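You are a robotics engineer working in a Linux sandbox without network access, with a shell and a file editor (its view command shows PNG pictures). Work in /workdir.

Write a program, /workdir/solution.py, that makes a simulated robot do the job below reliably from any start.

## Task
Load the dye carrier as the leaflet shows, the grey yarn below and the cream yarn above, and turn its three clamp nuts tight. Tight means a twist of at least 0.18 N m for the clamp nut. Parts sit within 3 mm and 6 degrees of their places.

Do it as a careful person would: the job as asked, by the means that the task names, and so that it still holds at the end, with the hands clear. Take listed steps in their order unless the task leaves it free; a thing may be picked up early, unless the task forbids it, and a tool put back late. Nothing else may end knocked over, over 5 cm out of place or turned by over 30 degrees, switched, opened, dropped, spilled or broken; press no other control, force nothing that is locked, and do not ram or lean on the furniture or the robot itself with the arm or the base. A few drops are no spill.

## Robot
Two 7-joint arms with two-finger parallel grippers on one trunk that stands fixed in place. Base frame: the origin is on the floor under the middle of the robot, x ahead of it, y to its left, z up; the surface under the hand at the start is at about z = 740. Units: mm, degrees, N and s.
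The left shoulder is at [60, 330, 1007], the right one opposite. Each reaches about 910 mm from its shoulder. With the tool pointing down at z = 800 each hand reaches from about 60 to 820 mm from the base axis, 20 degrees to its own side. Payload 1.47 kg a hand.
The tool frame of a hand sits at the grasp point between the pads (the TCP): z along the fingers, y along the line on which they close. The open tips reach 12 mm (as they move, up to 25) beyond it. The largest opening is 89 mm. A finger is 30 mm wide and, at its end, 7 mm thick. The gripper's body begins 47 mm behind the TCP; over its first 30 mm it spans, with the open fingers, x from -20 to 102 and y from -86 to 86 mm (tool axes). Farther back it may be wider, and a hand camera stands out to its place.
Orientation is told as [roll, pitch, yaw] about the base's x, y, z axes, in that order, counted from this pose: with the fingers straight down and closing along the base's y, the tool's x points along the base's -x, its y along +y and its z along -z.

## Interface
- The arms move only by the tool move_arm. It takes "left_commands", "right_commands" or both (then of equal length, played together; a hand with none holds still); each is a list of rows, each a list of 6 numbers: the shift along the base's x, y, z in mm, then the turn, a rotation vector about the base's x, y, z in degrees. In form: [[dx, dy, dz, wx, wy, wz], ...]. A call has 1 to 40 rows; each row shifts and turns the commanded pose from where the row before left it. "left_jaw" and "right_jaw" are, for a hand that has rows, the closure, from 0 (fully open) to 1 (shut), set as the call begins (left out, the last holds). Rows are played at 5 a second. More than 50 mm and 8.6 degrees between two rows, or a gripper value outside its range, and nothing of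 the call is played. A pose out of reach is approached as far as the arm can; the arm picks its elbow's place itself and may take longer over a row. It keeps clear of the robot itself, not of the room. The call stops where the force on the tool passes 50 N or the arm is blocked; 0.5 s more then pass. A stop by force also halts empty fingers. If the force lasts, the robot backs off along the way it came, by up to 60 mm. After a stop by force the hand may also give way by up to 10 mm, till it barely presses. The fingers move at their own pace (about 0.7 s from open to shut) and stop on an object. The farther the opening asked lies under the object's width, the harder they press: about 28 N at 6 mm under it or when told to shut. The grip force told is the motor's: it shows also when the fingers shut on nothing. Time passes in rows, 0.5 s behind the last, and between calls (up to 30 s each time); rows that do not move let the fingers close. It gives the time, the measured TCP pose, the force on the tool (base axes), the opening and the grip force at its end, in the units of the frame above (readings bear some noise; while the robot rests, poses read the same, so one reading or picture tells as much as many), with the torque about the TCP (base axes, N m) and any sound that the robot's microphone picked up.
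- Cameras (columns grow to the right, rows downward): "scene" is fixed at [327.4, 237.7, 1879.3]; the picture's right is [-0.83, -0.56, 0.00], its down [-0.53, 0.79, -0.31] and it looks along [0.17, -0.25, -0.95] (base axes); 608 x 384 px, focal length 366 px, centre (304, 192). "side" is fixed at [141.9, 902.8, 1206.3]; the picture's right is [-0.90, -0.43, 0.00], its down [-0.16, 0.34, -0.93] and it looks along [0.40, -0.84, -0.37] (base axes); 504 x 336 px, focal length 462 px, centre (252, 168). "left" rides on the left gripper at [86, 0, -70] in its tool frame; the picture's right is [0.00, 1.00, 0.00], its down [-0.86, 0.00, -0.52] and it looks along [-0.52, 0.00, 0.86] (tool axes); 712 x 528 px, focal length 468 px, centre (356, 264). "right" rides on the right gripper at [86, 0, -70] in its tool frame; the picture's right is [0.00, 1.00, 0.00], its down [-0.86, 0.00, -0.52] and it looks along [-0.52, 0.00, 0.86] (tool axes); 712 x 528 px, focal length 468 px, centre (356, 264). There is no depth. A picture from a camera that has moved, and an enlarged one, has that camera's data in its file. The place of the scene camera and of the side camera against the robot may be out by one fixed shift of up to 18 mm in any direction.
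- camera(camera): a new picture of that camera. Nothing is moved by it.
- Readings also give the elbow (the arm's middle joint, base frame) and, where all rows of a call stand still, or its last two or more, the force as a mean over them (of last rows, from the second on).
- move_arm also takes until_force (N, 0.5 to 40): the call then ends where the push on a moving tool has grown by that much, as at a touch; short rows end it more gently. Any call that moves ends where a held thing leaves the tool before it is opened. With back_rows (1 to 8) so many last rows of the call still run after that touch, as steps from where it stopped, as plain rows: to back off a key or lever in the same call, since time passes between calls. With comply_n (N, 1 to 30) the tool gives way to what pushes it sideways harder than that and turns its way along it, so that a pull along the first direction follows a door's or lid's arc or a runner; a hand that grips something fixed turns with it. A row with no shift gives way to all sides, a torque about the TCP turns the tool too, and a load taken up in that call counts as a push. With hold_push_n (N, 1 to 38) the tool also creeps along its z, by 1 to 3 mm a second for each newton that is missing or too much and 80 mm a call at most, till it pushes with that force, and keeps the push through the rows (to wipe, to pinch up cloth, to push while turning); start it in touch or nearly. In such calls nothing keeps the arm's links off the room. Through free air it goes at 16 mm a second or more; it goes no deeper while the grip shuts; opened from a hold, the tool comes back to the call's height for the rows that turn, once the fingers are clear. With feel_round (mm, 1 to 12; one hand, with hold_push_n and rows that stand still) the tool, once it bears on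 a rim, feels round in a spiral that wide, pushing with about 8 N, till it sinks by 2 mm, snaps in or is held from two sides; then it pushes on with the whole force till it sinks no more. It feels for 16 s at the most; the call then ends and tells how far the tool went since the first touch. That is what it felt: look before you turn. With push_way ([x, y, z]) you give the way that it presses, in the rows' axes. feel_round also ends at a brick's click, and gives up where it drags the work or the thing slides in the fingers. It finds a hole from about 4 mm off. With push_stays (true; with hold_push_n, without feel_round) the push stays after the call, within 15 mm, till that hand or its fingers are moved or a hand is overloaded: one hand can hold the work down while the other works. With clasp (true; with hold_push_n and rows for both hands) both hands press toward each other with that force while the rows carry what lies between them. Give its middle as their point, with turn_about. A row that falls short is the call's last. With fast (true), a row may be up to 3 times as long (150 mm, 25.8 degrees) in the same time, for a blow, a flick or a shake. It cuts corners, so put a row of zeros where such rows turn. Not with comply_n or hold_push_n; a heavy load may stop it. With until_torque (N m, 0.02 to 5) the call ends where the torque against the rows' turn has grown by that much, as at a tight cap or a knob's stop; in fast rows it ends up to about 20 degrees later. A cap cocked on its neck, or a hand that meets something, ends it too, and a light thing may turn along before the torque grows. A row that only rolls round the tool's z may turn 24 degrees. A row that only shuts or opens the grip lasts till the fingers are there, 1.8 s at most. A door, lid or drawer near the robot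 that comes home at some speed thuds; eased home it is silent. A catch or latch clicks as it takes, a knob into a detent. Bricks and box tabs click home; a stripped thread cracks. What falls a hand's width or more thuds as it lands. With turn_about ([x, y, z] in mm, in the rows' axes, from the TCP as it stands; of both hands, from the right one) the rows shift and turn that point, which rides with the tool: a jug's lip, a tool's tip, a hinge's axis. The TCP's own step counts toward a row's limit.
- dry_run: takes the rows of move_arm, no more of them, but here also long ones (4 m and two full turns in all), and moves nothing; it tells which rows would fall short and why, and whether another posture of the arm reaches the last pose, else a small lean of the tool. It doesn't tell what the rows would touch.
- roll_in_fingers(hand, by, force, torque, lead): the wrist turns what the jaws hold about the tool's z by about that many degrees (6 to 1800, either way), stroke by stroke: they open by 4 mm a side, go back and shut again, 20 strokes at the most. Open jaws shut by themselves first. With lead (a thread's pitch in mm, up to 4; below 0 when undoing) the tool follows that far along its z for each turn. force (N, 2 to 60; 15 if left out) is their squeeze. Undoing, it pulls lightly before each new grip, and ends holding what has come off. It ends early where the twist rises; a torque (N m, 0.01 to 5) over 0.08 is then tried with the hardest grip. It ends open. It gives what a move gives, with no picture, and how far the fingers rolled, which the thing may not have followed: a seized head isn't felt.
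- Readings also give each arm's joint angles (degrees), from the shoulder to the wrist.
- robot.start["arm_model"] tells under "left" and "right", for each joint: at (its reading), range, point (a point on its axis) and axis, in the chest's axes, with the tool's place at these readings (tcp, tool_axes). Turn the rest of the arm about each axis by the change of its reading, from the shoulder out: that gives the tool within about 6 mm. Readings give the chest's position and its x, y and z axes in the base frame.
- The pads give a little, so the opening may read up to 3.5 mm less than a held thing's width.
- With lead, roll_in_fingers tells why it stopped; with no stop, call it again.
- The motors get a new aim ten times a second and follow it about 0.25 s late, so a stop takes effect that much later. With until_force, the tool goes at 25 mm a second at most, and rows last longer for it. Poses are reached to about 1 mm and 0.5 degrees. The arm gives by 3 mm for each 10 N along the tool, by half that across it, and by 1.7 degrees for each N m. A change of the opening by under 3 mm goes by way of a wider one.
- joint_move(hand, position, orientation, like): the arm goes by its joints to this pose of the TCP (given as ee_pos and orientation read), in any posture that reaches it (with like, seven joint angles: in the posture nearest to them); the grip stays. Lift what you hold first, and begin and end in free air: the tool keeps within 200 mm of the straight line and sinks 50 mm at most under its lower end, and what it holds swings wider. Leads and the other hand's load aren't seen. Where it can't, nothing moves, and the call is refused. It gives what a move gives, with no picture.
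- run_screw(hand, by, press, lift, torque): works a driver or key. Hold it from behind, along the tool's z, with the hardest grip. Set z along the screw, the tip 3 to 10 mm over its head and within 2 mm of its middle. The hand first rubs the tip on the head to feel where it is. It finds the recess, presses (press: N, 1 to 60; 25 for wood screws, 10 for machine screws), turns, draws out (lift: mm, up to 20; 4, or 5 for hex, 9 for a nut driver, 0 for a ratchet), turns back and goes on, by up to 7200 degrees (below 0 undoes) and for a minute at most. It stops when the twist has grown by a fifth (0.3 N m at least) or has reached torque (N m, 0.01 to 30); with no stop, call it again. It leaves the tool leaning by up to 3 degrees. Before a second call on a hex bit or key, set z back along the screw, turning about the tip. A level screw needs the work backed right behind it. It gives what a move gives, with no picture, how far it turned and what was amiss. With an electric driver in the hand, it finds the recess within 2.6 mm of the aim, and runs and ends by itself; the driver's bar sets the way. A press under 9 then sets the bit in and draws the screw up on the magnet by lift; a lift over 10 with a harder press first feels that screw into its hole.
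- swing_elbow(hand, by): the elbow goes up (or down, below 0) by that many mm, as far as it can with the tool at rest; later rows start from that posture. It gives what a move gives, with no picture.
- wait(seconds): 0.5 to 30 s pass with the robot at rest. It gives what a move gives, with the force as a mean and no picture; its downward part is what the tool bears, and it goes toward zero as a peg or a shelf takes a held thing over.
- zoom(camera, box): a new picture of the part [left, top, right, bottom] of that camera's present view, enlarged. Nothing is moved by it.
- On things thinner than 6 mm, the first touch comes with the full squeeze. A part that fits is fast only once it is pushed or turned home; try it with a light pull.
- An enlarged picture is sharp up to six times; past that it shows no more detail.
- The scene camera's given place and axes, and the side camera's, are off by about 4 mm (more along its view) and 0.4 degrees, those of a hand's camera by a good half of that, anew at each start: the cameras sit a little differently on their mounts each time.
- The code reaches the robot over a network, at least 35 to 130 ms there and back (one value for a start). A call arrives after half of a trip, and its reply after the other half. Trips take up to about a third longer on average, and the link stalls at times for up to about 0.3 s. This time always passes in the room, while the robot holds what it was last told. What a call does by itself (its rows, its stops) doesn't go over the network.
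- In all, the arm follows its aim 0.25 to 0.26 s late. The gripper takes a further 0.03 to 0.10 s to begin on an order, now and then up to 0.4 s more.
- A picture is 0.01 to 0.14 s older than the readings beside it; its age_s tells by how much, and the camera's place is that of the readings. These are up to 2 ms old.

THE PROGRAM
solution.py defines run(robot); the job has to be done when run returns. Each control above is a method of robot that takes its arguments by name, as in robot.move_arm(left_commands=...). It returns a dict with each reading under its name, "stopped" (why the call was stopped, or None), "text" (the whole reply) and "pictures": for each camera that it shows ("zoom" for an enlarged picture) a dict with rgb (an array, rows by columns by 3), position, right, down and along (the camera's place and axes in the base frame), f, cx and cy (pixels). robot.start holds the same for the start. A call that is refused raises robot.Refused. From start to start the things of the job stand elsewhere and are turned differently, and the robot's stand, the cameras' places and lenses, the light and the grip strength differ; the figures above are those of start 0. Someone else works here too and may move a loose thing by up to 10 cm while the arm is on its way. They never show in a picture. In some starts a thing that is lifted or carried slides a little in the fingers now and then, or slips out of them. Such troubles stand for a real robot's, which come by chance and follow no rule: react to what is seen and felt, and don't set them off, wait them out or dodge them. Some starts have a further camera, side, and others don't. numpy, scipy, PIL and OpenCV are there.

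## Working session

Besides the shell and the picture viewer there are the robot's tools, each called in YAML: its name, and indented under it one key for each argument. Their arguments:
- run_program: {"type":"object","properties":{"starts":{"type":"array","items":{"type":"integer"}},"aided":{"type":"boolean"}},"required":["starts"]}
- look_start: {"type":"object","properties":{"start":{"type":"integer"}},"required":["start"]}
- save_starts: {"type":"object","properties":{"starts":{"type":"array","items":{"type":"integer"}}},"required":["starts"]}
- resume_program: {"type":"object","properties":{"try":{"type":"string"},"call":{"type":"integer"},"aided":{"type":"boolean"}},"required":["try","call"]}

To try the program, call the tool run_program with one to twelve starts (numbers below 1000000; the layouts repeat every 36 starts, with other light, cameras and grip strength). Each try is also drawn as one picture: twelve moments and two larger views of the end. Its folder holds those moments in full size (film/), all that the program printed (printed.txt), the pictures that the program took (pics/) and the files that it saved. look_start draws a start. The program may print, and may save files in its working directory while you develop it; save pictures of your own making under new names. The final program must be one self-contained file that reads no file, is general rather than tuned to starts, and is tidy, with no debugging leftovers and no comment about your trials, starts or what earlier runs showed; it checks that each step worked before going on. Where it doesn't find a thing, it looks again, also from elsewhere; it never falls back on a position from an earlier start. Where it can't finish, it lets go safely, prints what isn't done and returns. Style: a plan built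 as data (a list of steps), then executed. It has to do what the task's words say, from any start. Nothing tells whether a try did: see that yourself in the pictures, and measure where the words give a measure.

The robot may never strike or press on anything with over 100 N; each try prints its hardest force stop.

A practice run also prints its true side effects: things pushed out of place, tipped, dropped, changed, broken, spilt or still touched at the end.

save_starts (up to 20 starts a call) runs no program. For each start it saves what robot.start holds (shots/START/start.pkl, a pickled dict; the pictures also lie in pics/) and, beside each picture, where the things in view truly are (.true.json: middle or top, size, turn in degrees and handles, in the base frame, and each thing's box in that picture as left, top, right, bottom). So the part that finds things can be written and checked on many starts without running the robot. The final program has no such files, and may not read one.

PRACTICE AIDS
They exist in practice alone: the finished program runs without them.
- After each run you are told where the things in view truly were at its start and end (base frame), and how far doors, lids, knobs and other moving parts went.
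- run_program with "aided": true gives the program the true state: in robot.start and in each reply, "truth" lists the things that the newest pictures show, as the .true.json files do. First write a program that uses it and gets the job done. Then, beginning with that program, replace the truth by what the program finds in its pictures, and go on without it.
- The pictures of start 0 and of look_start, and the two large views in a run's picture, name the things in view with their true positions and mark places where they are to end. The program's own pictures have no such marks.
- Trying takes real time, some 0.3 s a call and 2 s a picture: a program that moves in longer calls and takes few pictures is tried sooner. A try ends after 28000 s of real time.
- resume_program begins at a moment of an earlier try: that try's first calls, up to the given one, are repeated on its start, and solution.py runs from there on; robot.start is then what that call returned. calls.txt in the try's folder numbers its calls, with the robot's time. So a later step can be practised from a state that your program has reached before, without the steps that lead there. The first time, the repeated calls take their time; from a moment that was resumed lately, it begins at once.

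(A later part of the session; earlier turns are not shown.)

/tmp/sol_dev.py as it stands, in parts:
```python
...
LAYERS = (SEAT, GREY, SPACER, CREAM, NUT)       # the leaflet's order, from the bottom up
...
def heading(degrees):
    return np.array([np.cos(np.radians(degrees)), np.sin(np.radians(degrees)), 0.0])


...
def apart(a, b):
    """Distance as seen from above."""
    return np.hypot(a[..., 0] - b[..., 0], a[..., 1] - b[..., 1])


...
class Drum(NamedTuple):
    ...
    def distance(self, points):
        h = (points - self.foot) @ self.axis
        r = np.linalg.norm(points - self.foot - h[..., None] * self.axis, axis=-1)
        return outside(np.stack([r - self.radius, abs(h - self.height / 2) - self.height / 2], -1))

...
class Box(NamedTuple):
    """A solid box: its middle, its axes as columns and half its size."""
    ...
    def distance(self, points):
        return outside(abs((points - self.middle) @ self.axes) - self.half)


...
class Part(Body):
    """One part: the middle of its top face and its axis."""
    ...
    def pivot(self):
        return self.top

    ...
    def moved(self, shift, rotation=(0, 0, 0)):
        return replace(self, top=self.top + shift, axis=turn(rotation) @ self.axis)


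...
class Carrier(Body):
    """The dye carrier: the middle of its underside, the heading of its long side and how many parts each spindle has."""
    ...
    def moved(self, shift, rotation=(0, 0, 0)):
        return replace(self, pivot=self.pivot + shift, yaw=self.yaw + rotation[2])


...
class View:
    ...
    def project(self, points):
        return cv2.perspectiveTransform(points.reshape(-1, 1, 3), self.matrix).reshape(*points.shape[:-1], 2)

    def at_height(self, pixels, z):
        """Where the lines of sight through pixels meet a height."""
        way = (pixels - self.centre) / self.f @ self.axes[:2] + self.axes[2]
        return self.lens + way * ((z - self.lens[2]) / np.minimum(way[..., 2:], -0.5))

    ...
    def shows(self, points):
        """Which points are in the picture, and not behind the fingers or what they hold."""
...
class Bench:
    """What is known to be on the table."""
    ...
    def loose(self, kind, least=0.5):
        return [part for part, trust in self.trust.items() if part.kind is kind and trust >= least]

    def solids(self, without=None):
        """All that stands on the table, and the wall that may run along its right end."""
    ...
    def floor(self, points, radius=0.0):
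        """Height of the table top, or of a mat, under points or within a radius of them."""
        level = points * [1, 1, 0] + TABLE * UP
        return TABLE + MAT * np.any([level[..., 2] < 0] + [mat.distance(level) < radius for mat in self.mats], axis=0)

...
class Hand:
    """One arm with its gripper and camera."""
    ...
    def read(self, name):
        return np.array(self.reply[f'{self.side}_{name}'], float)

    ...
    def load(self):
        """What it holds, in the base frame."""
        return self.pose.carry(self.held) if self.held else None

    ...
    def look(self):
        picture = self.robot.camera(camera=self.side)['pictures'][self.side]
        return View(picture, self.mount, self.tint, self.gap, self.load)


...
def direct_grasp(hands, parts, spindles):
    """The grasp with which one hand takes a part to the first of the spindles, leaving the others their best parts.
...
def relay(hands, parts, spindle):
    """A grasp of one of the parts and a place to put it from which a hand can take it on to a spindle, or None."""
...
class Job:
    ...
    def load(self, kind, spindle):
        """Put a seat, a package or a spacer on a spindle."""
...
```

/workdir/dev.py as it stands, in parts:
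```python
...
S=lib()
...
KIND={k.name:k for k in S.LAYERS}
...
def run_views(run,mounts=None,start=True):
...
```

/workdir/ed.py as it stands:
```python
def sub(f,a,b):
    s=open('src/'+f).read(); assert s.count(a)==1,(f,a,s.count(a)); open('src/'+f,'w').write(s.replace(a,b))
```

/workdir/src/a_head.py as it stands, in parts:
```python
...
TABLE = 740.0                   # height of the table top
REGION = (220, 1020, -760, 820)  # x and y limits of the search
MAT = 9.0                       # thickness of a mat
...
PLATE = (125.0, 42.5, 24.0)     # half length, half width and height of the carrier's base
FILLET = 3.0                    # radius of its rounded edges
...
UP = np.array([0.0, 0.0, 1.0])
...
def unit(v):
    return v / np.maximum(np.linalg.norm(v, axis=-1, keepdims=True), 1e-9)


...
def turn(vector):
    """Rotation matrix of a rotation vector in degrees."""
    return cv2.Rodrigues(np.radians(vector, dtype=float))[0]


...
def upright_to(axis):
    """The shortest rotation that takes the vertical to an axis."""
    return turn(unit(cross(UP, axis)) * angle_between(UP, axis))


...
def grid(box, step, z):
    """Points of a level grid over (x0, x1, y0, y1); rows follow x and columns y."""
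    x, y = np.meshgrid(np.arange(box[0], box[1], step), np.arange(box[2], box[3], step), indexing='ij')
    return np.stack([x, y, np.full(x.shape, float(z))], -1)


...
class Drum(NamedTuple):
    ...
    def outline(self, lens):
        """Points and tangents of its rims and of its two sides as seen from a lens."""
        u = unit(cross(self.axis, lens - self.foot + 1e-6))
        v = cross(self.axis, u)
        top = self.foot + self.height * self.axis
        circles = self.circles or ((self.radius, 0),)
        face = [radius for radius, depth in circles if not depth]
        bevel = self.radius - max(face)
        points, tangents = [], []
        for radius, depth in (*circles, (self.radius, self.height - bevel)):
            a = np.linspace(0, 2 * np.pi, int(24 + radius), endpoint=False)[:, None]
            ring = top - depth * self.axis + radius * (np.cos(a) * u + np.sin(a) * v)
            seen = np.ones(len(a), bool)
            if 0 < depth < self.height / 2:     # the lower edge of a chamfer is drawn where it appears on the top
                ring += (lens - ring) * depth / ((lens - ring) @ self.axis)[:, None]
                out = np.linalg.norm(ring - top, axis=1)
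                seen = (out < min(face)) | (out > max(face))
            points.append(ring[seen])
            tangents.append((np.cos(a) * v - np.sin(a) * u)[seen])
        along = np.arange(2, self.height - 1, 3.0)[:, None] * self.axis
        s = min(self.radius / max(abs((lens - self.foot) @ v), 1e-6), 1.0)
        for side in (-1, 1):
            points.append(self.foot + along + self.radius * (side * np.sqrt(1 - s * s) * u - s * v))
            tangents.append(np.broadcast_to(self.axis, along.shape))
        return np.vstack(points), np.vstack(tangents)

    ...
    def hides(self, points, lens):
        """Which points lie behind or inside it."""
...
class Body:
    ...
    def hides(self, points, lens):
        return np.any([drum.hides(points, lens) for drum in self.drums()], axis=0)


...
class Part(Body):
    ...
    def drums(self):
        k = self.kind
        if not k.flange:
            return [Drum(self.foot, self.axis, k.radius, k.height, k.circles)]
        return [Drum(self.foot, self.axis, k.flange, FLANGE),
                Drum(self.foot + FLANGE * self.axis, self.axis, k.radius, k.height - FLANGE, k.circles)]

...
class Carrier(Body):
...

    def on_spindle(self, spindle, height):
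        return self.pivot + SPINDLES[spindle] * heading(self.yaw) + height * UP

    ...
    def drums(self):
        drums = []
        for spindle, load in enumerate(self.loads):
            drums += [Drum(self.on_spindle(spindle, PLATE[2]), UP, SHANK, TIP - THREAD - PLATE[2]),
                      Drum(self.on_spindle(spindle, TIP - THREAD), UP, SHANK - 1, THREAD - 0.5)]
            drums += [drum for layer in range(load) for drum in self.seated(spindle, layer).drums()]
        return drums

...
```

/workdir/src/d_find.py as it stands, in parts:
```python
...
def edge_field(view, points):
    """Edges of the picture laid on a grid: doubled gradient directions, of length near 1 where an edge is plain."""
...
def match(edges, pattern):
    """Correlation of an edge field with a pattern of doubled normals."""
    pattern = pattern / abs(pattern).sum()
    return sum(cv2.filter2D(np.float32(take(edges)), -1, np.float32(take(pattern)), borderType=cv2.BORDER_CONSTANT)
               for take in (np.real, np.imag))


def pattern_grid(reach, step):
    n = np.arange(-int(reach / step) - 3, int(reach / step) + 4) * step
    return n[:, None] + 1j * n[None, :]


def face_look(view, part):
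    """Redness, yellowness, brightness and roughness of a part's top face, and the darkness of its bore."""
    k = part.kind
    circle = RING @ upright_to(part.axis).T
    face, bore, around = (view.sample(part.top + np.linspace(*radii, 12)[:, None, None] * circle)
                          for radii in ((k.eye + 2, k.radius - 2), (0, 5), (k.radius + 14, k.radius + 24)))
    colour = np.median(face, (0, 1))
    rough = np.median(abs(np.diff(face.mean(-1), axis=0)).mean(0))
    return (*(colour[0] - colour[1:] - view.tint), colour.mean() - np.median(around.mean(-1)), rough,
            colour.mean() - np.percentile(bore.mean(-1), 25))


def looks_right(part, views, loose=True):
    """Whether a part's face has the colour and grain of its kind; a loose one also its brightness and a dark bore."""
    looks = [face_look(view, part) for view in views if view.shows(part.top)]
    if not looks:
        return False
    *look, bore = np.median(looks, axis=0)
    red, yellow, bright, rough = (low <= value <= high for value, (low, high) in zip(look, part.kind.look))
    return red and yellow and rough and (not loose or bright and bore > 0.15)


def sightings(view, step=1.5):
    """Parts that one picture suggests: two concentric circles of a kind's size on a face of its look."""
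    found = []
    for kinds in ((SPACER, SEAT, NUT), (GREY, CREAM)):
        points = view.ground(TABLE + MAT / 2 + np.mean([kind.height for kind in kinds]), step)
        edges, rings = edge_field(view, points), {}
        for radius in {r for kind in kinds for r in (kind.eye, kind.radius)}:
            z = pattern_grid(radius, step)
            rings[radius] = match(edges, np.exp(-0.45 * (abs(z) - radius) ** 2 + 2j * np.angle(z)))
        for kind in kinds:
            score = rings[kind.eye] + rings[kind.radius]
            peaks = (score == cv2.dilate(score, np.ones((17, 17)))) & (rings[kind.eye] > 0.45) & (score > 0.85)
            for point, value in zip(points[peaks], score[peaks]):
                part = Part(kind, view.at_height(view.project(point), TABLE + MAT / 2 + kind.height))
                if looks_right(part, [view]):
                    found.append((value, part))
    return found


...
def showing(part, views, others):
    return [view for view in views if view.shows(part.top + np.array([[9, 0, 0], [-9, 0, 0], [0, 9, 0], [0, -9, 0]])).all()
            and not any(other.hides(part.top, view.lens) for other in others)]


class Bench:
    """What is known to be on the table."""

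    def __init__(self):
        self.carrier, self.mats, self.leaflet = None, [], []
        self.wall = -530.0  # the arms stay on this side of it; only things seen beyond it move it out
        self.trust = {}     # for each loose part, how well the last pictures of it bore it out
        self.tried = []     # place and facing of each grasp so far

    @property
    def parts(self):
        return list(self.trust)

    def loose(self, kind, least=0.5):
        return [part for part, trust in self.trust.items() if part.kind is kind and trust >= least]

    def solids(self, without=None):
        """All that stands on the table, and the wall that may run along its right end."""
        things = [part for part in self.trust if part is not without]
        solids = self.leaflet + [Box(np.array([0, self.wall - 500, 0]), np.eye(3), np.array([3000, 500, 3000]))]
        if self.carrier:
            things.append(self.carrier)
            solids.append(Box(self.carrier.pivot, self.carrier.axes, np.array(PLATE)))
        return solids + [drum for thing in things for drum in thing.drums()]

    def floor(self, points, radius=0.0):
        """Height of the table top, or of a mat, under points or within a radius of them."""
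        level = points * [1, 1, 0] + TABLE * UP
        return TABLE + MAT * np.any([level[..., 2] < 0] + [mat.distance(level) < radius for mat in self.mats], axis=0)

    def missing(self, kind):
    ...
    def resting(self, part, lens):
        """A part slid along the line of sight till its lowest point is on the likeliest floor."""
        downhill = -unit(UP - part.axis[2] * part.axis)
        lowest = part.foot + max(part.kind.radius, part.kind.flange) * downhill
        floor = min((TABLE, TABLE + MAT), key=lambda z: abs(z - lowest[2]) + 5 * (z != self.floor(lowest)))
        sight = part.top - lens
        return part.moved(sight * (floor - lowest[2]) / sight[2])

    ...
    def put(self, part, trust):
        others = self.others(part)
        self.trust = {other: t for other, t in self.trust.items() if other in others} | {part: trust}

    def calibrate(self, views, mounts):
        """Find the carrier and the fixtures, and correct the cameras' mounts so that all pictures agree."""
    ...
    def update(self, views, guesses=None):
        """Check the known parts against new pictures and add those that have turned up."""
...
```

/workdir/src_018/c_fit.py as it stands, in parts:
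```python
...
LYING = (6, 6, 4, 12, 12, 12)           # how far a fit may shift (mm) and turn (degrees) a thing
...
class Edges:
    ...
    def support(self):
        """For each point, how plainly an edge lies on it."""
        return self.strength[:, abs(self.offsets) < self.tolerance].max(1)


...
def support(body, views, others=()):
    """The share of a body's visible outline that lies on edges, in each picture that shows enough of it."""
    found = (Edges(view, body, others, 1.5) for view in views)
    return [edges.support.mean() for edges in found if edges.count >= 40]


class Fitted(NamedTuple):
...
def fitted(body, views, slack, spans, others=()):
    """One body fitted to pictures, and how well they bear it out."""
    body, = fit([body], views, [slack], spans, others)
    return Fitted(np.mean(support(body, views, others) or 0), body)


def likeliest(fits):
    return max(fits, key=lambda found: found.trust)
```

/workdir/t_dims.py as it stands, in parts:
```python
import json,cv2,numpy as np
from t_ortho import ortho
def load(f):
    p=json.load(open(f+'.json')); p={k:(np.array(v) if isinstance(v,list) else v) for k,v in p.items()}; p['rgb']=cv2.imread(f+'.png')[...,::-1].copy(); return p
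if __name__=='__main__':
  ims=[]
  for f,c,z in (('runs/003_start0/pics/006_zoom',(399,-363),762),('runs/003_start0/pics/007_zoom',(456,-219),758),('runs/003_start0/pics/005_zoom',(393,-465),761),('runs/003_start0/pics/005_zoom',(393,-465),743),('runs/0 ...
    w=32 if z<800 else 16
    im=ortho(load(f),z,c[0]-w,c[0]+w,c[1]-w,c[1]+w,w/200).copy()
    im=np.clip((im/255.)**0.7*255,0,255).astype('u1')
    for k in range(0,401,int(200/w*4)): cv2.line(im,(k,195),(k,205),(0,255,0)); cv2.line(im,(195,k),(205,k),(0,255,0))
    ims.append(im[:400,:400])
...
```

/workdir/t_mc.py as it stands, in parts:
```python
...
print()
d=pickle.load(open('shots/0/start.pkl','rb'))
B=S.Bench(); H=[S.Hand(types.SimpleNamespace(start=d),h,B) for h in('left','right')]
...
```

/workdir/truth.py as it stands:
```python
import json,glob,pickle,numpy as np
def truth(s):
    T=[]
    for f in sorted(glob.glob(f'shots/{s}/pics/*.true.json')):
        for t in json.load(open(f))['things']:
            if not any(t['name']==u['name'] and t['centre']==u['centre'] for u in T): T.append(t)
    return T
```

```bash
cd /workdir && cat t_bench.py t_miss.py; grep -h "start3$\|start39\|start63\|start60" /tmp/runs.txt
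```

```text
from dev import *
import time,sys
def report(s,B):
    T=true_parts(s); out=[]; E=[]
    for q,t in T:
        c=[p for p in B.parts if p.kind is q.kind and S.apart(p.middle,q.middle)<15]
        if not c: out.append(f'MISS {q.kind.name}{q.top}'); continue
        p=c[0]; E.append([*(p.middle-q.middle),p.tilt-t,B.trust[p]])
    for p in B.parts:
        if not any(p.kind is q.kind and S.apart(p.middle,q.middle)<15 for q,t in T): out.append(f'FALSE {p.kind.name}{p.top} {B.trust[p]:.2f}')
    E=np.array(E); tc=true_carrier(s)
    print(s,'max',abs(E[:,:4]).max(0),'mean',E[:,:3].mean(0),'trust',np.sort(E[:,4])[:3],'car',B.carrier.pivot-tc.pivot,round((B.carrier.yaw-tc.yaw+90)%180-90,1),out)
if __name__=='__main__':
  for s in map(int,sys.argv[1:]):
    V,M=run_views(f'{os.environ.get("R","010")}_start{s}',start=False); t0=time.time()
    B=S.Bench(); B.calibrate(V,list(M.values())); print(round(time.time()-t0),M['left'],M['right']); report(s,B)
from t_bench import *
run=sys.argv[1]; s=int(run.split('start')[1])
V,M=run_views(run,start=False); B=S.Bench(); B.calibrate(V,list(M.values())); report(s,B)
ims=[]
for q,t in true_parts(s):
    if not any(p.kind is q.kind and S.apart(p.middle,q.middle)<15 for p in B.parts):
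        print(q.kind.name,q.top,t)
        for v in V:
            if v.shows(q.top):
                print('  ',v.name,np.array(S.face_look(v,q)),[(round(float(sc),2),p.kind.name) for sc,p in S.sightings(v) if S.apart(p.top,q.top)<25],np.array(S.support(q,[v])))
                ims.append(draw(v,[],3,(q.top,130)))
sheet(ims,6)
023_start39
021_start63
021_start60
```

```bash
cd /workdir && export OMP_NUM_THREADS=1; sed -i 's/report(s,B)$/s%=36; report(s,B)/' t_miss.py; for r in 021_start60 021_start63 023_start39; do python3 t_miss.py $r | cut -c1-200; cp v/a.png v/m_$r.png; done; python3 -c "
import cv2,numpy as np
I=[cv2.imread(f'v/m_{r}.png')[:260] for r in ('021_start60','021_start63','023_start39')]
cv2.imwrite('v/a.png',np.vstack(I))"
```

```text
24 max [1.06 0.98 0.5  0.  ] mean [-0.41 -0.6   0.26] trust [0.72 0.73 0.75] car [-0.95 -0.35 -0.  ] 0.0 ['MISS steel seat[ 538.  -396.   761.5]']
steel seat [ 538.  -396.   761.5] 30
   039_right [ 0.   -0.02  0.04  0.03  1.21] [(1.33, 'steel seat')] [0.41]
   045_right [-0.01 -0.05 -0.06  0.03  0.46] [] [0.39]
   059_right [ 0.01 -0.02 -0.01  0.02  0.56] [(1.01, 'steel seat')] [0.4]
   064_right [ 0.   -0.02  0.01  0.02  0.59] [(0.89, 'steel seat')] [0.37]
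27 max [0.99 0.96 0.5  0.  ] mean [-0.41  0.43  0.29] trust [0.76 0.78 0.79] car [-0.35  0.01 -0.  ] -0.2 ['MISS clamp nut[ 394.  -335.   766.5]']
clamp nut [ 394.  -335.   766.5] 16
   036_right [ 0.02 -0.05 -0.07  0.08  1.12] [(1.06, 'steel seat'), (0.9, 'grey yarn package')] [0.58]
   056_right [ 0.   -0.06 -0.47  0.03  0.64] [(1.3, 'steel seat'), (1.68, 'clamp nut'), (0.9, 'grey yarn package')] [0.54]
   074_right [ 0.02 -0.05 -0.    0.09  1.19] [(0.93, 'steel seat')] [0.41]
3 max [0.96 1.41 0.75 0.9 ] mean [ 0.32 -0.74  0.34] trust [0.69 0.73 0.73] car [ 0.55 -0.38 -0.  ] -0.0 ['MISS cream yarn package[324. 224. 787.]']
cream yarn package [324. 224. 787.] 11Traceback (most recent call last):
  File "/workdir/t_miss.py", line 12, in <module>
    sheet(ims,6)
    ~~~~~^^^^^^^
  File "/workdir/dev.py", line 46, in sheet
    ims=list(ims); ims+= [np.zeros_like(ims[0])]*(-len(ims)%cols)
                                        ~~~^^^
IndexError: list index out of range
```

View /workdir/v/a.png

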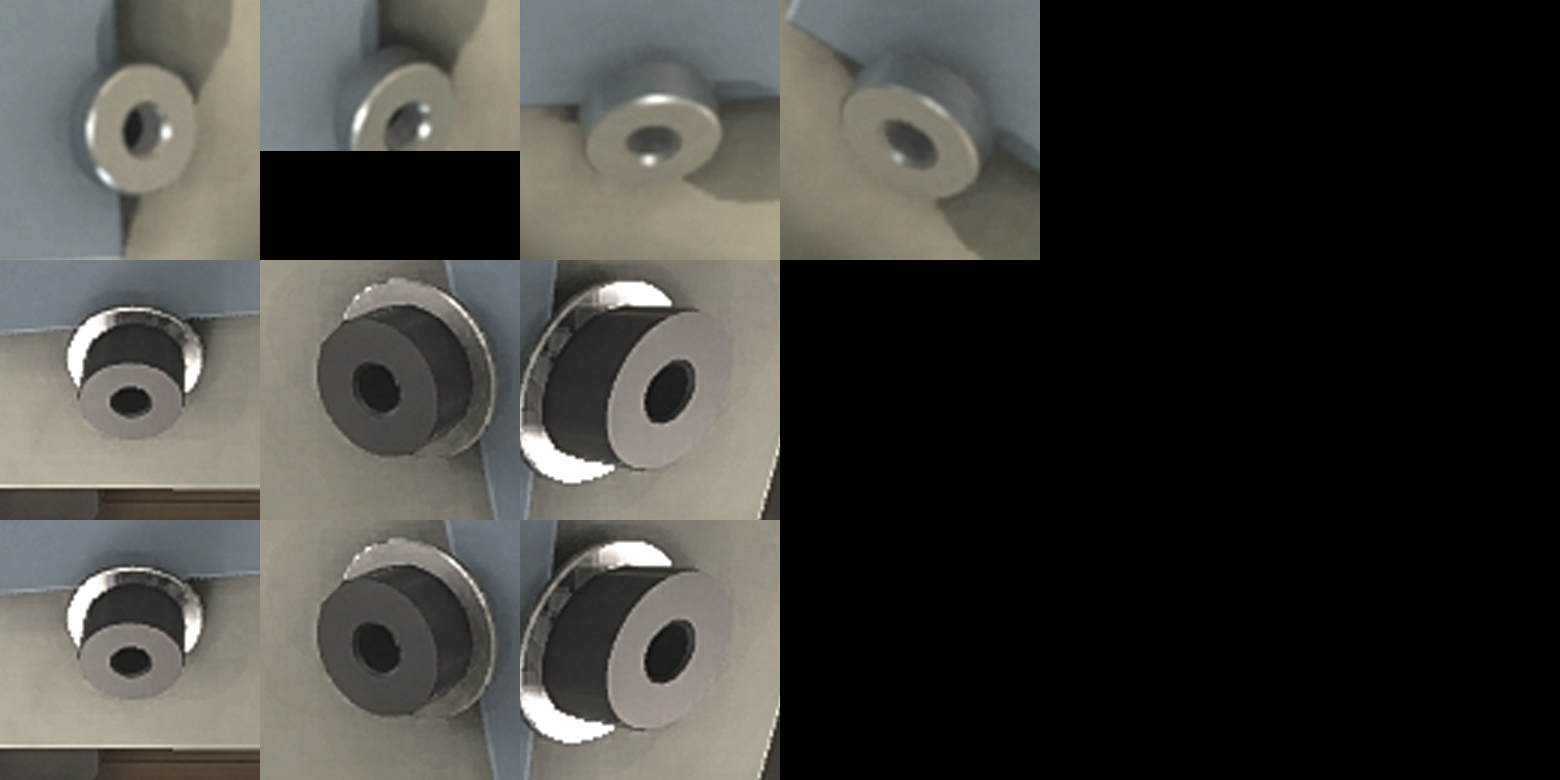

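```bash
cd /workdir && cat > t_mc2.py <<'E'
from dev import *
import time
d0=pickle.load(open('shots/0/start.pkl','rb'))
def bench(s):
    D=pickle.load(open(f'benches/{s}.pkl','rb')); B=S.Bench()
    B.carrier=S.Carrier(*D['car']); B.mats=[S.Box(*m) for m in D['mats']]; B.leaflet=[S.Box(*m) for m in D['leaflet']]; B.wall=D['wall']
    B.trust={S.Part(KIND[k],top,axis):t for k,top,axis,t in D['parts']}
    return B,[S.Hand(types.SimpleNamespace(start=d0),h,B) for h in('left','right')]
if __name__=='__main__':
    rng=np.random.default_rng(int(sys.argv[1])); t0=time.time(); n=0; stats={'direct':0,'relay':0,'FAIL':0}
    ids=[int(os.path.basename(f)[:-4]) for f in glob.glob('benches/*.pkl')]
    while time.time()-t0<float(sys.argv[2]):
        s=rng.choice(ids); B,H=bench(s); layer=rng.integers(5); kind=S.LAYERS[layer]; sp=rng.integers(3)
        B.carrier.loads=[layer+1 if i<sp else layer for i in range(3)]
        same=B.loose(kind); p=same[rng.integers(len(same))]
        for q in B.parts:
            if S.LAYERS.index(q.kind)<=layer: del B.trust[q]
        xy=p.top+rng.uniform(30,100)*S.heading(rng.uniform(0,360)); R=max(kind.radius,kind.flange)
        q=S.Part(kind,np.r_[xy[:2],B.floor(xy)+kind.height])
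        room=min(o.distance(q.middle) for o in B.solids()[:1]+B.solids()[2:])-R
        if room<float(sys.argv[3]) or np.ptp(B.floor(q.top+R*S.RING)): continue
        B.trust[q]=.8; B.wall=min(B.wall,q.top[1]-95)
        r='direct' if S.direct_grasp(H,[q],[sp]) else 'relay' if S.relay(H,[q],sp) else 'FAIL'
        stats[r]+=1
        if r=='FAIL': print(s,kind.name,sp,q.top.round(),'room',round(room),'leaf',round(B.leaflet[0].distance(q.middle)),'car',B.carrier.pivot[:2].round(),round(S.apart(B.carrier.pivot,q.top)),'reach',round(min(S.apart(h.shoulder,q.top) for h in H)),flush=True)
    print(stats)
E
export OMP_NUM_THREADS=1; python3 t_mc2.py 1 500 3 > /tmp/a.txt & python3 t_mc2.py 2 500 3 > /tmp/b.txt; wait; cat /tmp/a.txt /tmp/b.txt
```

```text
24 red spacer 0 [784.  35. 749.] room 17 leaf 122 car [628.  91.] 166 reach 782
29 grey yarn package 2 [729.  85. 782.] room 5 leaf 178 car [653. -11.] 122 reach 712
{'direct': 266, 'relay': 0, 'FAIL': 2}
{'direct': 287, 'relay': 0, 'FAIL': 0}
```

```bash
cd /workdir && cp -r src src_023 && python3 - <<'E'
from ed import sub
sub('a_head.py','''    """The shortest rotation that takes the vertical to an axis."""
    return turn''','''    """The shortest rotation that takes the vertical to an axis; by way of a half turn if that points down."""
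    if axis[2] < -0.8:
        return upright_to(-axis) * [1, -1, -1]
    return turn''')
sub('a_head.py','''            if 0 < depth < self.height / 2:     # the lower edge of a chamfer is drawn where it appears on the top
''','''            if 0 < depth < self.height / 2 and from_above:  # a chamfer's lower edge is drawn where it appears on the top
''')
sub('a_head.py','''        bevel = self.radius - max(face)
''','''        bevel, from_above = self.radius - max(face), unit(lens - top) @ self.axis > 0.2
''')
sub('a_head.py','''    @property
    def pivot(self):
        return self.top
''','''    @property
    def fallen(self):
        return self.tilt > 60

    @property
    def lowest(self):
        downhill = -unit(UP - self.axis[2] * self.axis)
        return min((drum.foot + rise * drum.axis + drum.radius * downhill
                    for drum in self.drums() for rise in (0, drum.height)), key=lambda point: point[2])

    @property
    def pivot(self):
        return self.top
''')
sub('d_find.py','''def face_look(view, part):
    """Redness, yellowness, brightness and roughness of a part's top face, and the darkness of its bore."""
    k = part.kind
''','''def ring_pattern(radius, width, step):
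    z = pattern_grid(radius + width, step)
    return np.exp(-0.5 * ((abs(z) - radius) / width) ** 2 + 2j * np.angle(z))


def face_look(view, part):
    """Redness, yellowness, brightness and roughness of a part's top face, and the darkness of its bore."""
    k = part.kind
''')
sub('d_find.py','''        edges, rings = edge_field(view, points), {}
        for radius in {r for kind in kinds for r in (kind.eye, kind.radius)}:
            z = pattern_grid(radius, step)
            rings[radius] = match(edges, np.exp(-0.45 * (abs(z) - radius) ** 2 + 2j * np.angle(z)))
''','''        edges = edge_field(view, points)
        rings = {radius: match(edges, ring_pattern(radius, 1.05, step))
                 for radius in {r for kind in kinds for r in (kind.eye, kind.radius)}}
''')
sub('d_find.py','''    """Whether a part's face has the colour and grain of its kind; a loose one also its brightness and a dark bore."""
    looks = [face_look(view, part) for view in views if view.shows(part.top)]
''','''    """Whether a part's face has the colour and grain of its kind; a loose one also its brightness and a dark bore.

    Of a fallen part only the colour counts."""
    face = Part(part.kind, part.middle) if part.fallen else part
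    looks = [face_look(view, face) for view in views if view.shows(face.top)]
''')
sub('d_find.py','''    return red and yellow and rough and (not loose or bright and bore > 0.15)''','''    return red and yellow and (part.fallen or rough and (not loose or bright and bore > 0.15))''')
sub('d_find.py','''            solids.append(Box(self.carrier.pivot, self.carrier.axes, np.array(PLATE)))
''','''            solids.append(self.carrier.plate._replace(half=PLATE - FILLET * UP))
''')
sub('a_head.py','''    def on_spindle(self, spindle, height):''','''    @property
    def plate(self):
        return Box(self.pivot, self.axes, np.array(PLATE))

    def on_spindle(self, spindle, height):''')
sub('d_find.py','''        """Height of the table top, or of a mat, under points or within a radius of them."""
        level = points * [1, 1, 0] + TABLE * UP
        return TABLE + MAT * np.any([level[..., 2] < 0] + [mat.distance(level) < radius for mat in self.mats], axis=0)
''','''        """Height of the table top, a mat or the carrier's base under points or within a radius of them."""
        level = points * [1, 1, 0] + TABLE * UP
        return TABLE + np.max([box.half[2] * (box.distance(level) < radius) for box in [self.carrier.plate, *self.mats]], axis=0)
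''')
sub('d_find.py','''        downhill = -unit(UP - part.axis[2] * part.axis)
        lowest = part.foot + max(part.kind.radius, part.kind.flange) * downhill
        floor = min((TABLE, TABLE + MAT), key=lambda z: abs(z - lowest[2]) + 5 * (z != self.floor(lowest)))
''','''        lowest = part.lowest
        floors = (TABLE, TABLE + MAT, self.floor(lowest, 10))
        floor = min(floors, key=lambda z: abs(z - lowest[2]) + 5 * (z != self.floor(lowest)))
''')
open('src/d_find.py','a').write('''
    def strays(self, views, step=2.5):
        """Places where the pictures show the outline of something unknown of about a part's size, the plainest first."""
        points, total, count = grid(REGION, step, TABLE + 22), 0, 1
        known = [drum._replace(radius=drum.radius + 4) for thing in [self.carrier, *self.parts] for drum in thing.drums()]
        for view in views:
            seen = view.shows(points)
            unknown = seen.copy()
            unknown[seen] = ~np.any([drum.hides(points[seen] - 22 * unit(view.lens - points[seen]), view.lens)
                                     for drum in known], axis=0)
            edges = edge_field(view, points) * unknown
            rings = np.max([match(edges, ring_pattern(radius, 3, step)) for radius in (17, 22, 27)], axis=0)
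            total, count = total + cv2.dilate(np.maximum(rings, 0) ** 2, np.ones((3, 3))), count + seen
        score = total / count * np.all([solid.distance(points) > 0 for solid in self.fixtures], axis=0)
        peaks = (score == cv2.dilate(score, np.ones((21, 21)))) & (score > 0)
        self.scores = np.sort(score[peaks])[::-1]
        return points[peaks][np.argsort(-score[peaks])]

    def discover(self, kind, views):
        """Add the part of a kind that best explains an unknown outline, however it may lie."""
        tilts = (25, 105, 180) if kind.flange else (25, 90) if kind.height > kind.radius else (25,)
        axes = [UP] + [turn(tilt * heading(a)) @ UP for tilt in tilts for a in range(0, 360, 30 if tilt < 180 else 360)]
        found = []
        for point in self.strays(views)[:4]:
            guesses = [Part(kind, point + kind.height / 2 * axis, axis) for axis in axes]
            others = self.others(guesses[0])
            shown = sorted(showing(guesses[0], views, others), key=lambda view: np.linalg.norm(view.lens - point))[:4]
            if len(shown) > 1:
                part = likeliest(fitted(guess, shown, TUMBLED, (9, 5, 2.5), others) for guess in guesses).body
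                trust, part = fitted(part, shown, LYING, (2.5, 1.5), others)
                print('   cand', point, round(trust, 2), part.middle, part.axis, part.tilt, round(part.lowest[2]), looks_right(part, shown, loose=False), np.array(support(part, shown, others)))
                if abs(part.lowest[2] - self.floor(part.lowest, 5) + 3) < 10 and looks_right(part, shown, loose=False):
                    found.append(Fitted(trust, part))
        if found and (best := likeliest(found)).trust > 0.6:
            self.put(best.body, best.trust)
''')
sub('d_find.py','''    def solids(self, without=None):
        """All that stands on the table, and the wall that may run along its right end."""
        things = [part for part in self.trust if part is not without]
        solids = self.leaflet + [Box(np.array([0, self.wall - 500, 0]), np.eye(3), np.array([3000, 500, 3000]))]
''','''    @property
    def fixtures(self):
        """The leaflet, and the wall that may run along the table's right end."""
        return self.leaflet + [Box(np.array([0, self.wall - 500, 0]), np.eye(3), np.array([3000, 500, 3000]))]

    def solids(self, without=None):
        """All that the arms must keep clear of."""
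        things, solids = [part for part in self.trust if part is not without], self.fixtures
''')
sub('c_fit.py','''LEVEL = ''','''TUMBLED = (9, 9, 9, 12, 12, 12)
LEVEL = ''')
E
cat > t_disc.py <<'E'
from t_bench import *
def state(run,upto):
    V,M=run_views(run,start=False); B=S.Bench(); B.calibrate(V,list(M.values()))
    return V,B
run=sys.argv[1]; kind=S.LAYERS[int(sys.argv[2])]; V,B=state(run,0)
if len(sys.argv)>3:
    L=looks(run); ns=sorted(L); a=int(sys.argv[3]); ns=[n for n in ns if n>=a]
    B.carrier=look(run,ns[0]).car
    batches=[ns[:3],ns[3:10],ns[10:17],ns[17:24]]
    B.update([look(run,n) for n in ns[:31]])
    B.trust={p:t for p,t in B.trust.items() if t>.6}
    batches=[[look(run,n) for n in b] for b in batches]
else: batches=[V[:7],V[7:]]
print([(p.kind.name[:5],p.top.round()[:2].tolist()) for p in B.parts])
for b in batches:
    t0=time.time(); T=dict(B.trust); B.discover(kind,b); print(round(time.time()-t0,1),B.scores[:6]*100,[(p.middle,p.tilt) for p in B.parts if p not in T]); B.trust=T
E
for r in 37 40 41; do grep -n "search" runs/022_start$r/log.txt | tail -11 | head -4; done
```

```text
151: 196  355.3 search  grey yarn package
175: 224  402.8 search  grey yarn package
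199: 250  446.5 search  grey yarn package
220: 272  479.3 search  grey yarn package
34:  88  170.7 search  steel seat
58: 118  231.4 search  steel seat
82: 149  290.2 search  steel seat
91: 158  306.6 search  steel seat
500: 669 1204.6 search  clamp nut
526: 809 1455.7 search  clamp nut
553: 971 1726.4 search  clamp nut
564:1104 1955.0 search  clamp nut
```

```bash
cd /workdir && export OMP_NUM_THREADS=1; grep "DROP\|TROUBLE\|search" runs/022_start41/log.txt | sed -n '/clamp/p' | head -12 | cut -c1-120; (python3 t_disc.py 022_start37 1 224 > /tmp/a.txt 2>&1; python3 t_disc.py 021_start60 0 >> /tmp/a.txt 2>&1) & python3 t_disc.py 022_start40 0 158 > /tmp/b.txt 2>&1; wait; cat /tmp/a.txt /tmp/b.txt | sed 's/  */ /g' | cut -c1-190
```

```text
 511  916.6 search  clamp nut
 525  947.6 DROP ('clamp nut', 0) [ 579.87 -212.16  915.84]
 531  953.6 search  clamp nut
 669 1204.6 search  clamp nut
 803 1449.7 DROP ('clamp nut', 1) [ 690.31 -462.52  918.11]
 809 1455.7 search  clamp nut
 971 1726.4 search  clamp nut
1100 1949.4 TROUBLE fetch no clamp nut is seen
1104 1955.0 search  clamp nut
1237 2174.9 TROUBLE fetch no clamp nut is seen
1241 2181.1 search  clamp nut
1373 2403.5 TROUBLE fetch no clamp nut is seen
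[('cream', [568.0, 491.0]), ('red s', [446.0, -174.0]), ('red s', [492.0, -524.0]), ('clamp', [735.0, -183.0]), ('red s', [646.0, -521.0]), ('clamp', [778.0, -87.0]), ('cream', [480.0, 477.0
 cand [767.5 157.5 762. ] 0.74 [758.24 161.33 763.19] [-0. 0.01 1. ] 0.6 742 True [0.74 0.74]
 cand [767.5 160. 762. ] 0.73 [758.11 161.42 762.86] [0. 0. 1.] 0.3 742 True [0.71 0.74]
 cand [765. 157.5 762. ] 0.74 [758.23 161.32 763.08] [-0. 0.01 1. ] 0.5 742 True [0.74 0.74]
 cand [765. 160. 762.] 0.72 [758.15 161.38 762.9 ] [0. 0.01 1. ] 0.3 742 True [0.71 0.73]
4.5 [32.43 32.43 32.43 32.43 32.43 32.43] [(array([758.24, 161.33, 763.19]), np.float64(0.6))]
2.2 [29.92 29.92 16.7 16.17 16.17 16.17] []
2.7 [24.73 24.73 18.95 18.95 18.95 18.95] []
3.4 [16.15 16.15 14.04 14.04 14.04 14.04] []
[('red s', [606.0, -45.0]), ('red s', [737.0, -51.0]), ('steel', [749.0, -189.0]), ('red s', [565.0, -188.0]), ('clamp', [528.0, -62.0]), ('clamp', [600.0, -262.0]), ('grey ', [581.0, 440.0]
 cand [607.5 -27.5 762. ] 0.28 [607.6 -37.5 749.52] [0.09 0.26 0.96] 16.3 738 False [0.17 0.23 0.44]
3.6 [17.24 17.24 14.84 12.53 12.4 11.85] []
3.2 [23.21 23.21 23.21 23.21 23.21 23.21] []
[('red s', [624.0, -198.0]), ('clamp', [674.0, -295.0]), ('cream', [637.0, 444.0]), ('clamp', [627.0, -501.0]), ('red s', [403.0, -99.0]), ('cream', [626.0, 327.0]), ('clamp', [331.0, -386.0
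 cand [ 472.5 -115. 762. ] 0.83 [ 475.83 -116.26 769.2 ] [-0.02 -0.01 1. ] 1.0 762 True [0.87 0.79 0.82]
 cand [ 412.5 -107.5 762. ] 0.33 [ 412.24 -109.73 757.53] [-0.14 0.53 0.84] 33.3 742 False [0.33 0.26 0.39]
 cand [607.5 112.5 762. ] 0.4 [605.99 111.91 767. ] [0.18 0.26 0.95] 18.4 755 True [0.49 0.31]
 cand [387.5 -20. 762. ] 0.45 [386.97 -17.99 761.51] [-0.43 0.18 0.88] 28.0 747 False [0.44 0.46]
3.4 [31.04 13.36 11.49 11.26 10.76 9.28] []
 cand [ 477.5 -122.5 762. ] 0.69 [ 478. -120.83 762.49] [-0.03 0.06 1. ] 3.9 755 True [0.77 0.86 0.45]
 cand [ 480. -122.5 762. ] 0.71 [ 478.04 -120.8 762.53] [-0.04 0.05 1. ] 3.8 755 True [0.79 0.87 0.47]
6.2 [27.59 27.59 23.59 14.92 14.92 14.92] [(array([ 478. , -120.83, 762.49]), np.float64(3.9))]
3.8 [22.36 22.36 22.36 16.05 10.79 10.79] []
 cand [ 472.5 -120. 762. ] 0.88 [ 476.59 -116.51 770.6 ] [0.01 0. 1. ] 0.5 764 True [0.87 0.89]
 cand [ 475. -120. 762.] 0.88 [ 476.57 -116.51 770.6 ] [0.01 0. 1. ] 0.6 764 True [0.87 0.89]
 cand [407.5 -77.5 762. ] 0.39 [405.53 -80.2 759.43] [0.33 0.46 0.82] 34.5 744 False [0.36 0.42]
 cand [ 930. -157.5 762. ] 0.24 [ 929.63 -154.64 761.8 ] [-0.12 0.5 0.86] 30.6 747 True [0.42 0.06]
6.9 [20.61 20.61 14.49 14.01 13.61 13.61] [(array([ 476.59, -116.51, 770.6 ]), np.float64(0.5))]
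```

```bash
cd /workdir && python3 - <<'E'
from ed import sub
s=open('src/d_find.py').read()
s=s[:s.index('    def strays(')]+'''    def strays(self, views, step=2.5):
        """Places where the pictures show the outline of something unknown of about a part's size, the plainest first."""
        points, total, count = grid(REGION, step, TABLE + 22), 0, 0
        known = [drum._replace(radius=drum.radius + 4) for thing in [self.carrier, *self.parts] for drum in thing.drums()]
        for view in views:
            seen = view.shows(points)
            unknown, behind = seen.copy(), view.at_height(view.project(points[seen]), TABLE)
            unknown[seen] = ~np.any([drum.hides(behind, view.lens) for drum in known], axis=0)
            edges = edge_field(view, points) * unknown
            rings = np.max([match(edges, ring_pattern(radius, 3, step)) for radius in (17, 22, 27)], axis=0)
            total, count = total + cv2.GaussianBlur(np.maximum(rings, 0) ** 2, (0, 0), 2), count + seen
        score = total / (count + 1) * (count > 1)
        peaks = (score == cv2.dilate(score, np.ones((21, 21)))) & (score > 0)
        points = points[peaks][np.argsort(-score[peaks])]
        keep = np.min([solid.distance(points * [1, 1, 0] + (TABLE + MAT) * UP) for solid in known + self.fixtures], axis=0) > 6
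        self.scores = np.sort(score[peaks])[::-1][keep]
        return points[keep]

    def discover(self, kind, views):
        """Add the part of a kind that best explains an unknown outline, however it may lie."""
        tilts = (25, 105) if kind.flange else (25, 90) if kind.height > kind.radius else (25,)
        axes = [UP, -UP][:1 + bool(kind.flange)] + [turn(t * heading(a)) @ UP for t in tilts for a in range(0, 360, 30)]
        found = []
        for point in self.strays(views)[:5]:
            others = self.others(Part(kind, point))
            shown = showing(Part(kind, point), views, others)
            if len(shown := sorted(shown, key=lambda view: np.linalg.norm(view.lens - point))[:4]) > 1:
                lens, floor = np.mean([view.lens for view in shown], axis=0), self.floor(point, 8)
                guesses = [lowered(Part(kind, point + kind.height / 2 * axis, axis), lens, floor) for axis in axes]
                part = likeliest(fitted(guess, shown, TUMBLED, (9, 5, 2.5), others) for guess in guesses).body
                trust, part = fitted(part, shown, LYING, (2.5, 1.5), others)
                print('   cand', point, round(trust, 2), part.middle, part.axis, part.tilt, round(part.lowest[2]), looks_right(part, shown, loose=False), np.array(support(part, shown, others)))
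                if TABLE - 6 < part.lowest[2] < floor + 6 and looks_right(part, shown, loose=False):
                    found.append(Fitted(trust, part))
        if found and (best := likeliest(found)).trust > 0.6:
            self.put(best.body, best.trust)
'''
open('src/d_find.py','w').write(s)
sub('d_find.py','''        floor = min(floors, key=lambda z: abs(z - lowest[2]) + 5 * (z != self.floor(lowest)))
        sight = part.top - lens
        return part.moved(sight * (floor - lowest[2]) / sight[2])
''','''        return lowered(part, lens, min(floors, key=lambda z: abs(z - lowest[2]) + 5 * (z != self.floor(lowest))))
''')
sub('d_find.py','''        """A part slid along the line of sight till its lowest point is on the likeliest floor."""''','''        """A part lowered to the likeliest floor."""''')
sub('d_find.py','''class Bench:
''','''def lowered(part, lens, floor):
    """A part slid along the line of sight till its lowest point is at a height."""
    sight = part.top - lens
    return part.moved(sight * (floor - part.lowest[2]) / sight[2])


class Bench:
''')
E
export OMP_NUM_THREADS=1; (python3 t_disc.py 022_start37 1 272 > /tmp/a.txt 2>&1; python3 t_disc.py 021_start60 0 >> /tmp/a.txt 2>&1) & (python3 t_disc.py 022_start41 4 971 > /tmp/b.txt 2>&1;  python3 t_disc.py 021_start63 4 >> /tmp/b.txt 2>&1); wait; cat /tmp/a.txt /tmp/b.txt | sed 's/  */ /g' | cut -c1-150 | awk '!/cand/ || $0 ~ / 0\.[4-9][0-9]* \[[0-9][0-9][0-9]/'
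```

```text
[('cream', [568.0, 491.0]), ('red s', [446.0, -174.0]), ('red s', [492.0, -524.0]), ('clamp', [735.0, -183.0]), ('red s', [646.0, -521.0]), ('clamp', 
 cand [555. 100. 762.] 0.72 [561.69 91.76 767.11] [-1. 0.07 0.02] 88.8 740 True [0.77 0.71 0.68]
 cand [712.5 222.5 762. ] 0.54 [709.68 229.15 764.15] [ 0.98 -0.15 0.1 ] 84.3 736 False [0.7 0.67 0.25]
 cand [387.5 -37.5 762. ] 0.6 [381.95 -39.8 757.5 ] [ 0.87 -0.01 -0.49] 119.5 724 False [0.87 0.33]
7.6 [5.85 5.3 4.6 4.28 4.04 3.22] [(array([561.69, 91.76, 767.11]), np.float64(88.8))]
 cand [570. 97.5 762. ] 0.53 [564.76 92.22 759.14] [ 0.92 -0.01 -0.39] 112.7 727 True [0.45 0.33 0.8 ]
 cand [715. 232.5 762. ] 0.43 [717. 236.6 765.64] [-0.99 0.16 0.02] 88.6 739 False [0.42 0.68 0.18]
5.1 [7.11 5.74 5.38 4.9 4.51 4.39] []
 cand [560. 122.5 762. ] 0.42 [563.12 113.36 764.57] [ 0.01 0.94 -0.33] 109.2 733 True [0.5 0.39 0.37]
4.1 [7.37 6.66 5.81 5.55 5.45 5.26] []
 cand [560. 57.5 762. ] 0.53 [557.3 59.78 754. ] [ 1. -0.09 -0.03] 91.5 727 True [0.28 0.79]
 cand [562.5 95. 762. ] 0.81 [561.24 91.27 767.54] [-1. 0.07 0. ] 89.8 741 True [0.65 0.96]
6.7 [8.98 6.55 6.09 5.04 3.36 3.36] [(array([561.24, 91.27, 767.54]), np.float64(89.8))]
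[('red s', [606.0, -45.0]), ('red s', [737.0, -51.0]), ('steel', [749.0, -189.0]), ('red s', [565.0, -188.0]), ('clamp', [528.0, -62.0]), ('clamp', [6
5.3 [7.29 5.36 4.14 4.12 4.06 4.02] []
4.6 [10.48 7.07 6.5 5.78 5.66 5.55] [(array([ 538.35, -396.44, 755.41]), np.float64(30.8))]
[]
10.3 [7.28 5.41 4.03 3.03 2.22 2.13] []
6.2 [15.1 7.29 6.79 6.19 5.43 5.39] [(array([ 533.92, -141.23, 750.48]), np.float64(179.2))]
4.8 [8.47 7.25 6.47 5.96 4.57 4.38] []
12.6 [19.39 6.99 6.66 6.21 5.92 5.48] [(array([ 533.62, -141.11, 750.39]), np.float64(179.7))]
[('steel', [570.0, -368.0]), ('red s', [539.0, -459.0]), ('red s', [819.0, -275.0]), ('steel', [722.0, -51.0]), ('cream', [610.0, 352.0]), ('clamp', [
8.9 [7.44 4.37 4.3 4.1 3.9 3.73] []
6.9 [13.49 7.77 5.51 5.22 4.25 4.14] [(array([ 393.04, -334.41, 756.14]), np.float64(16.0))]
```

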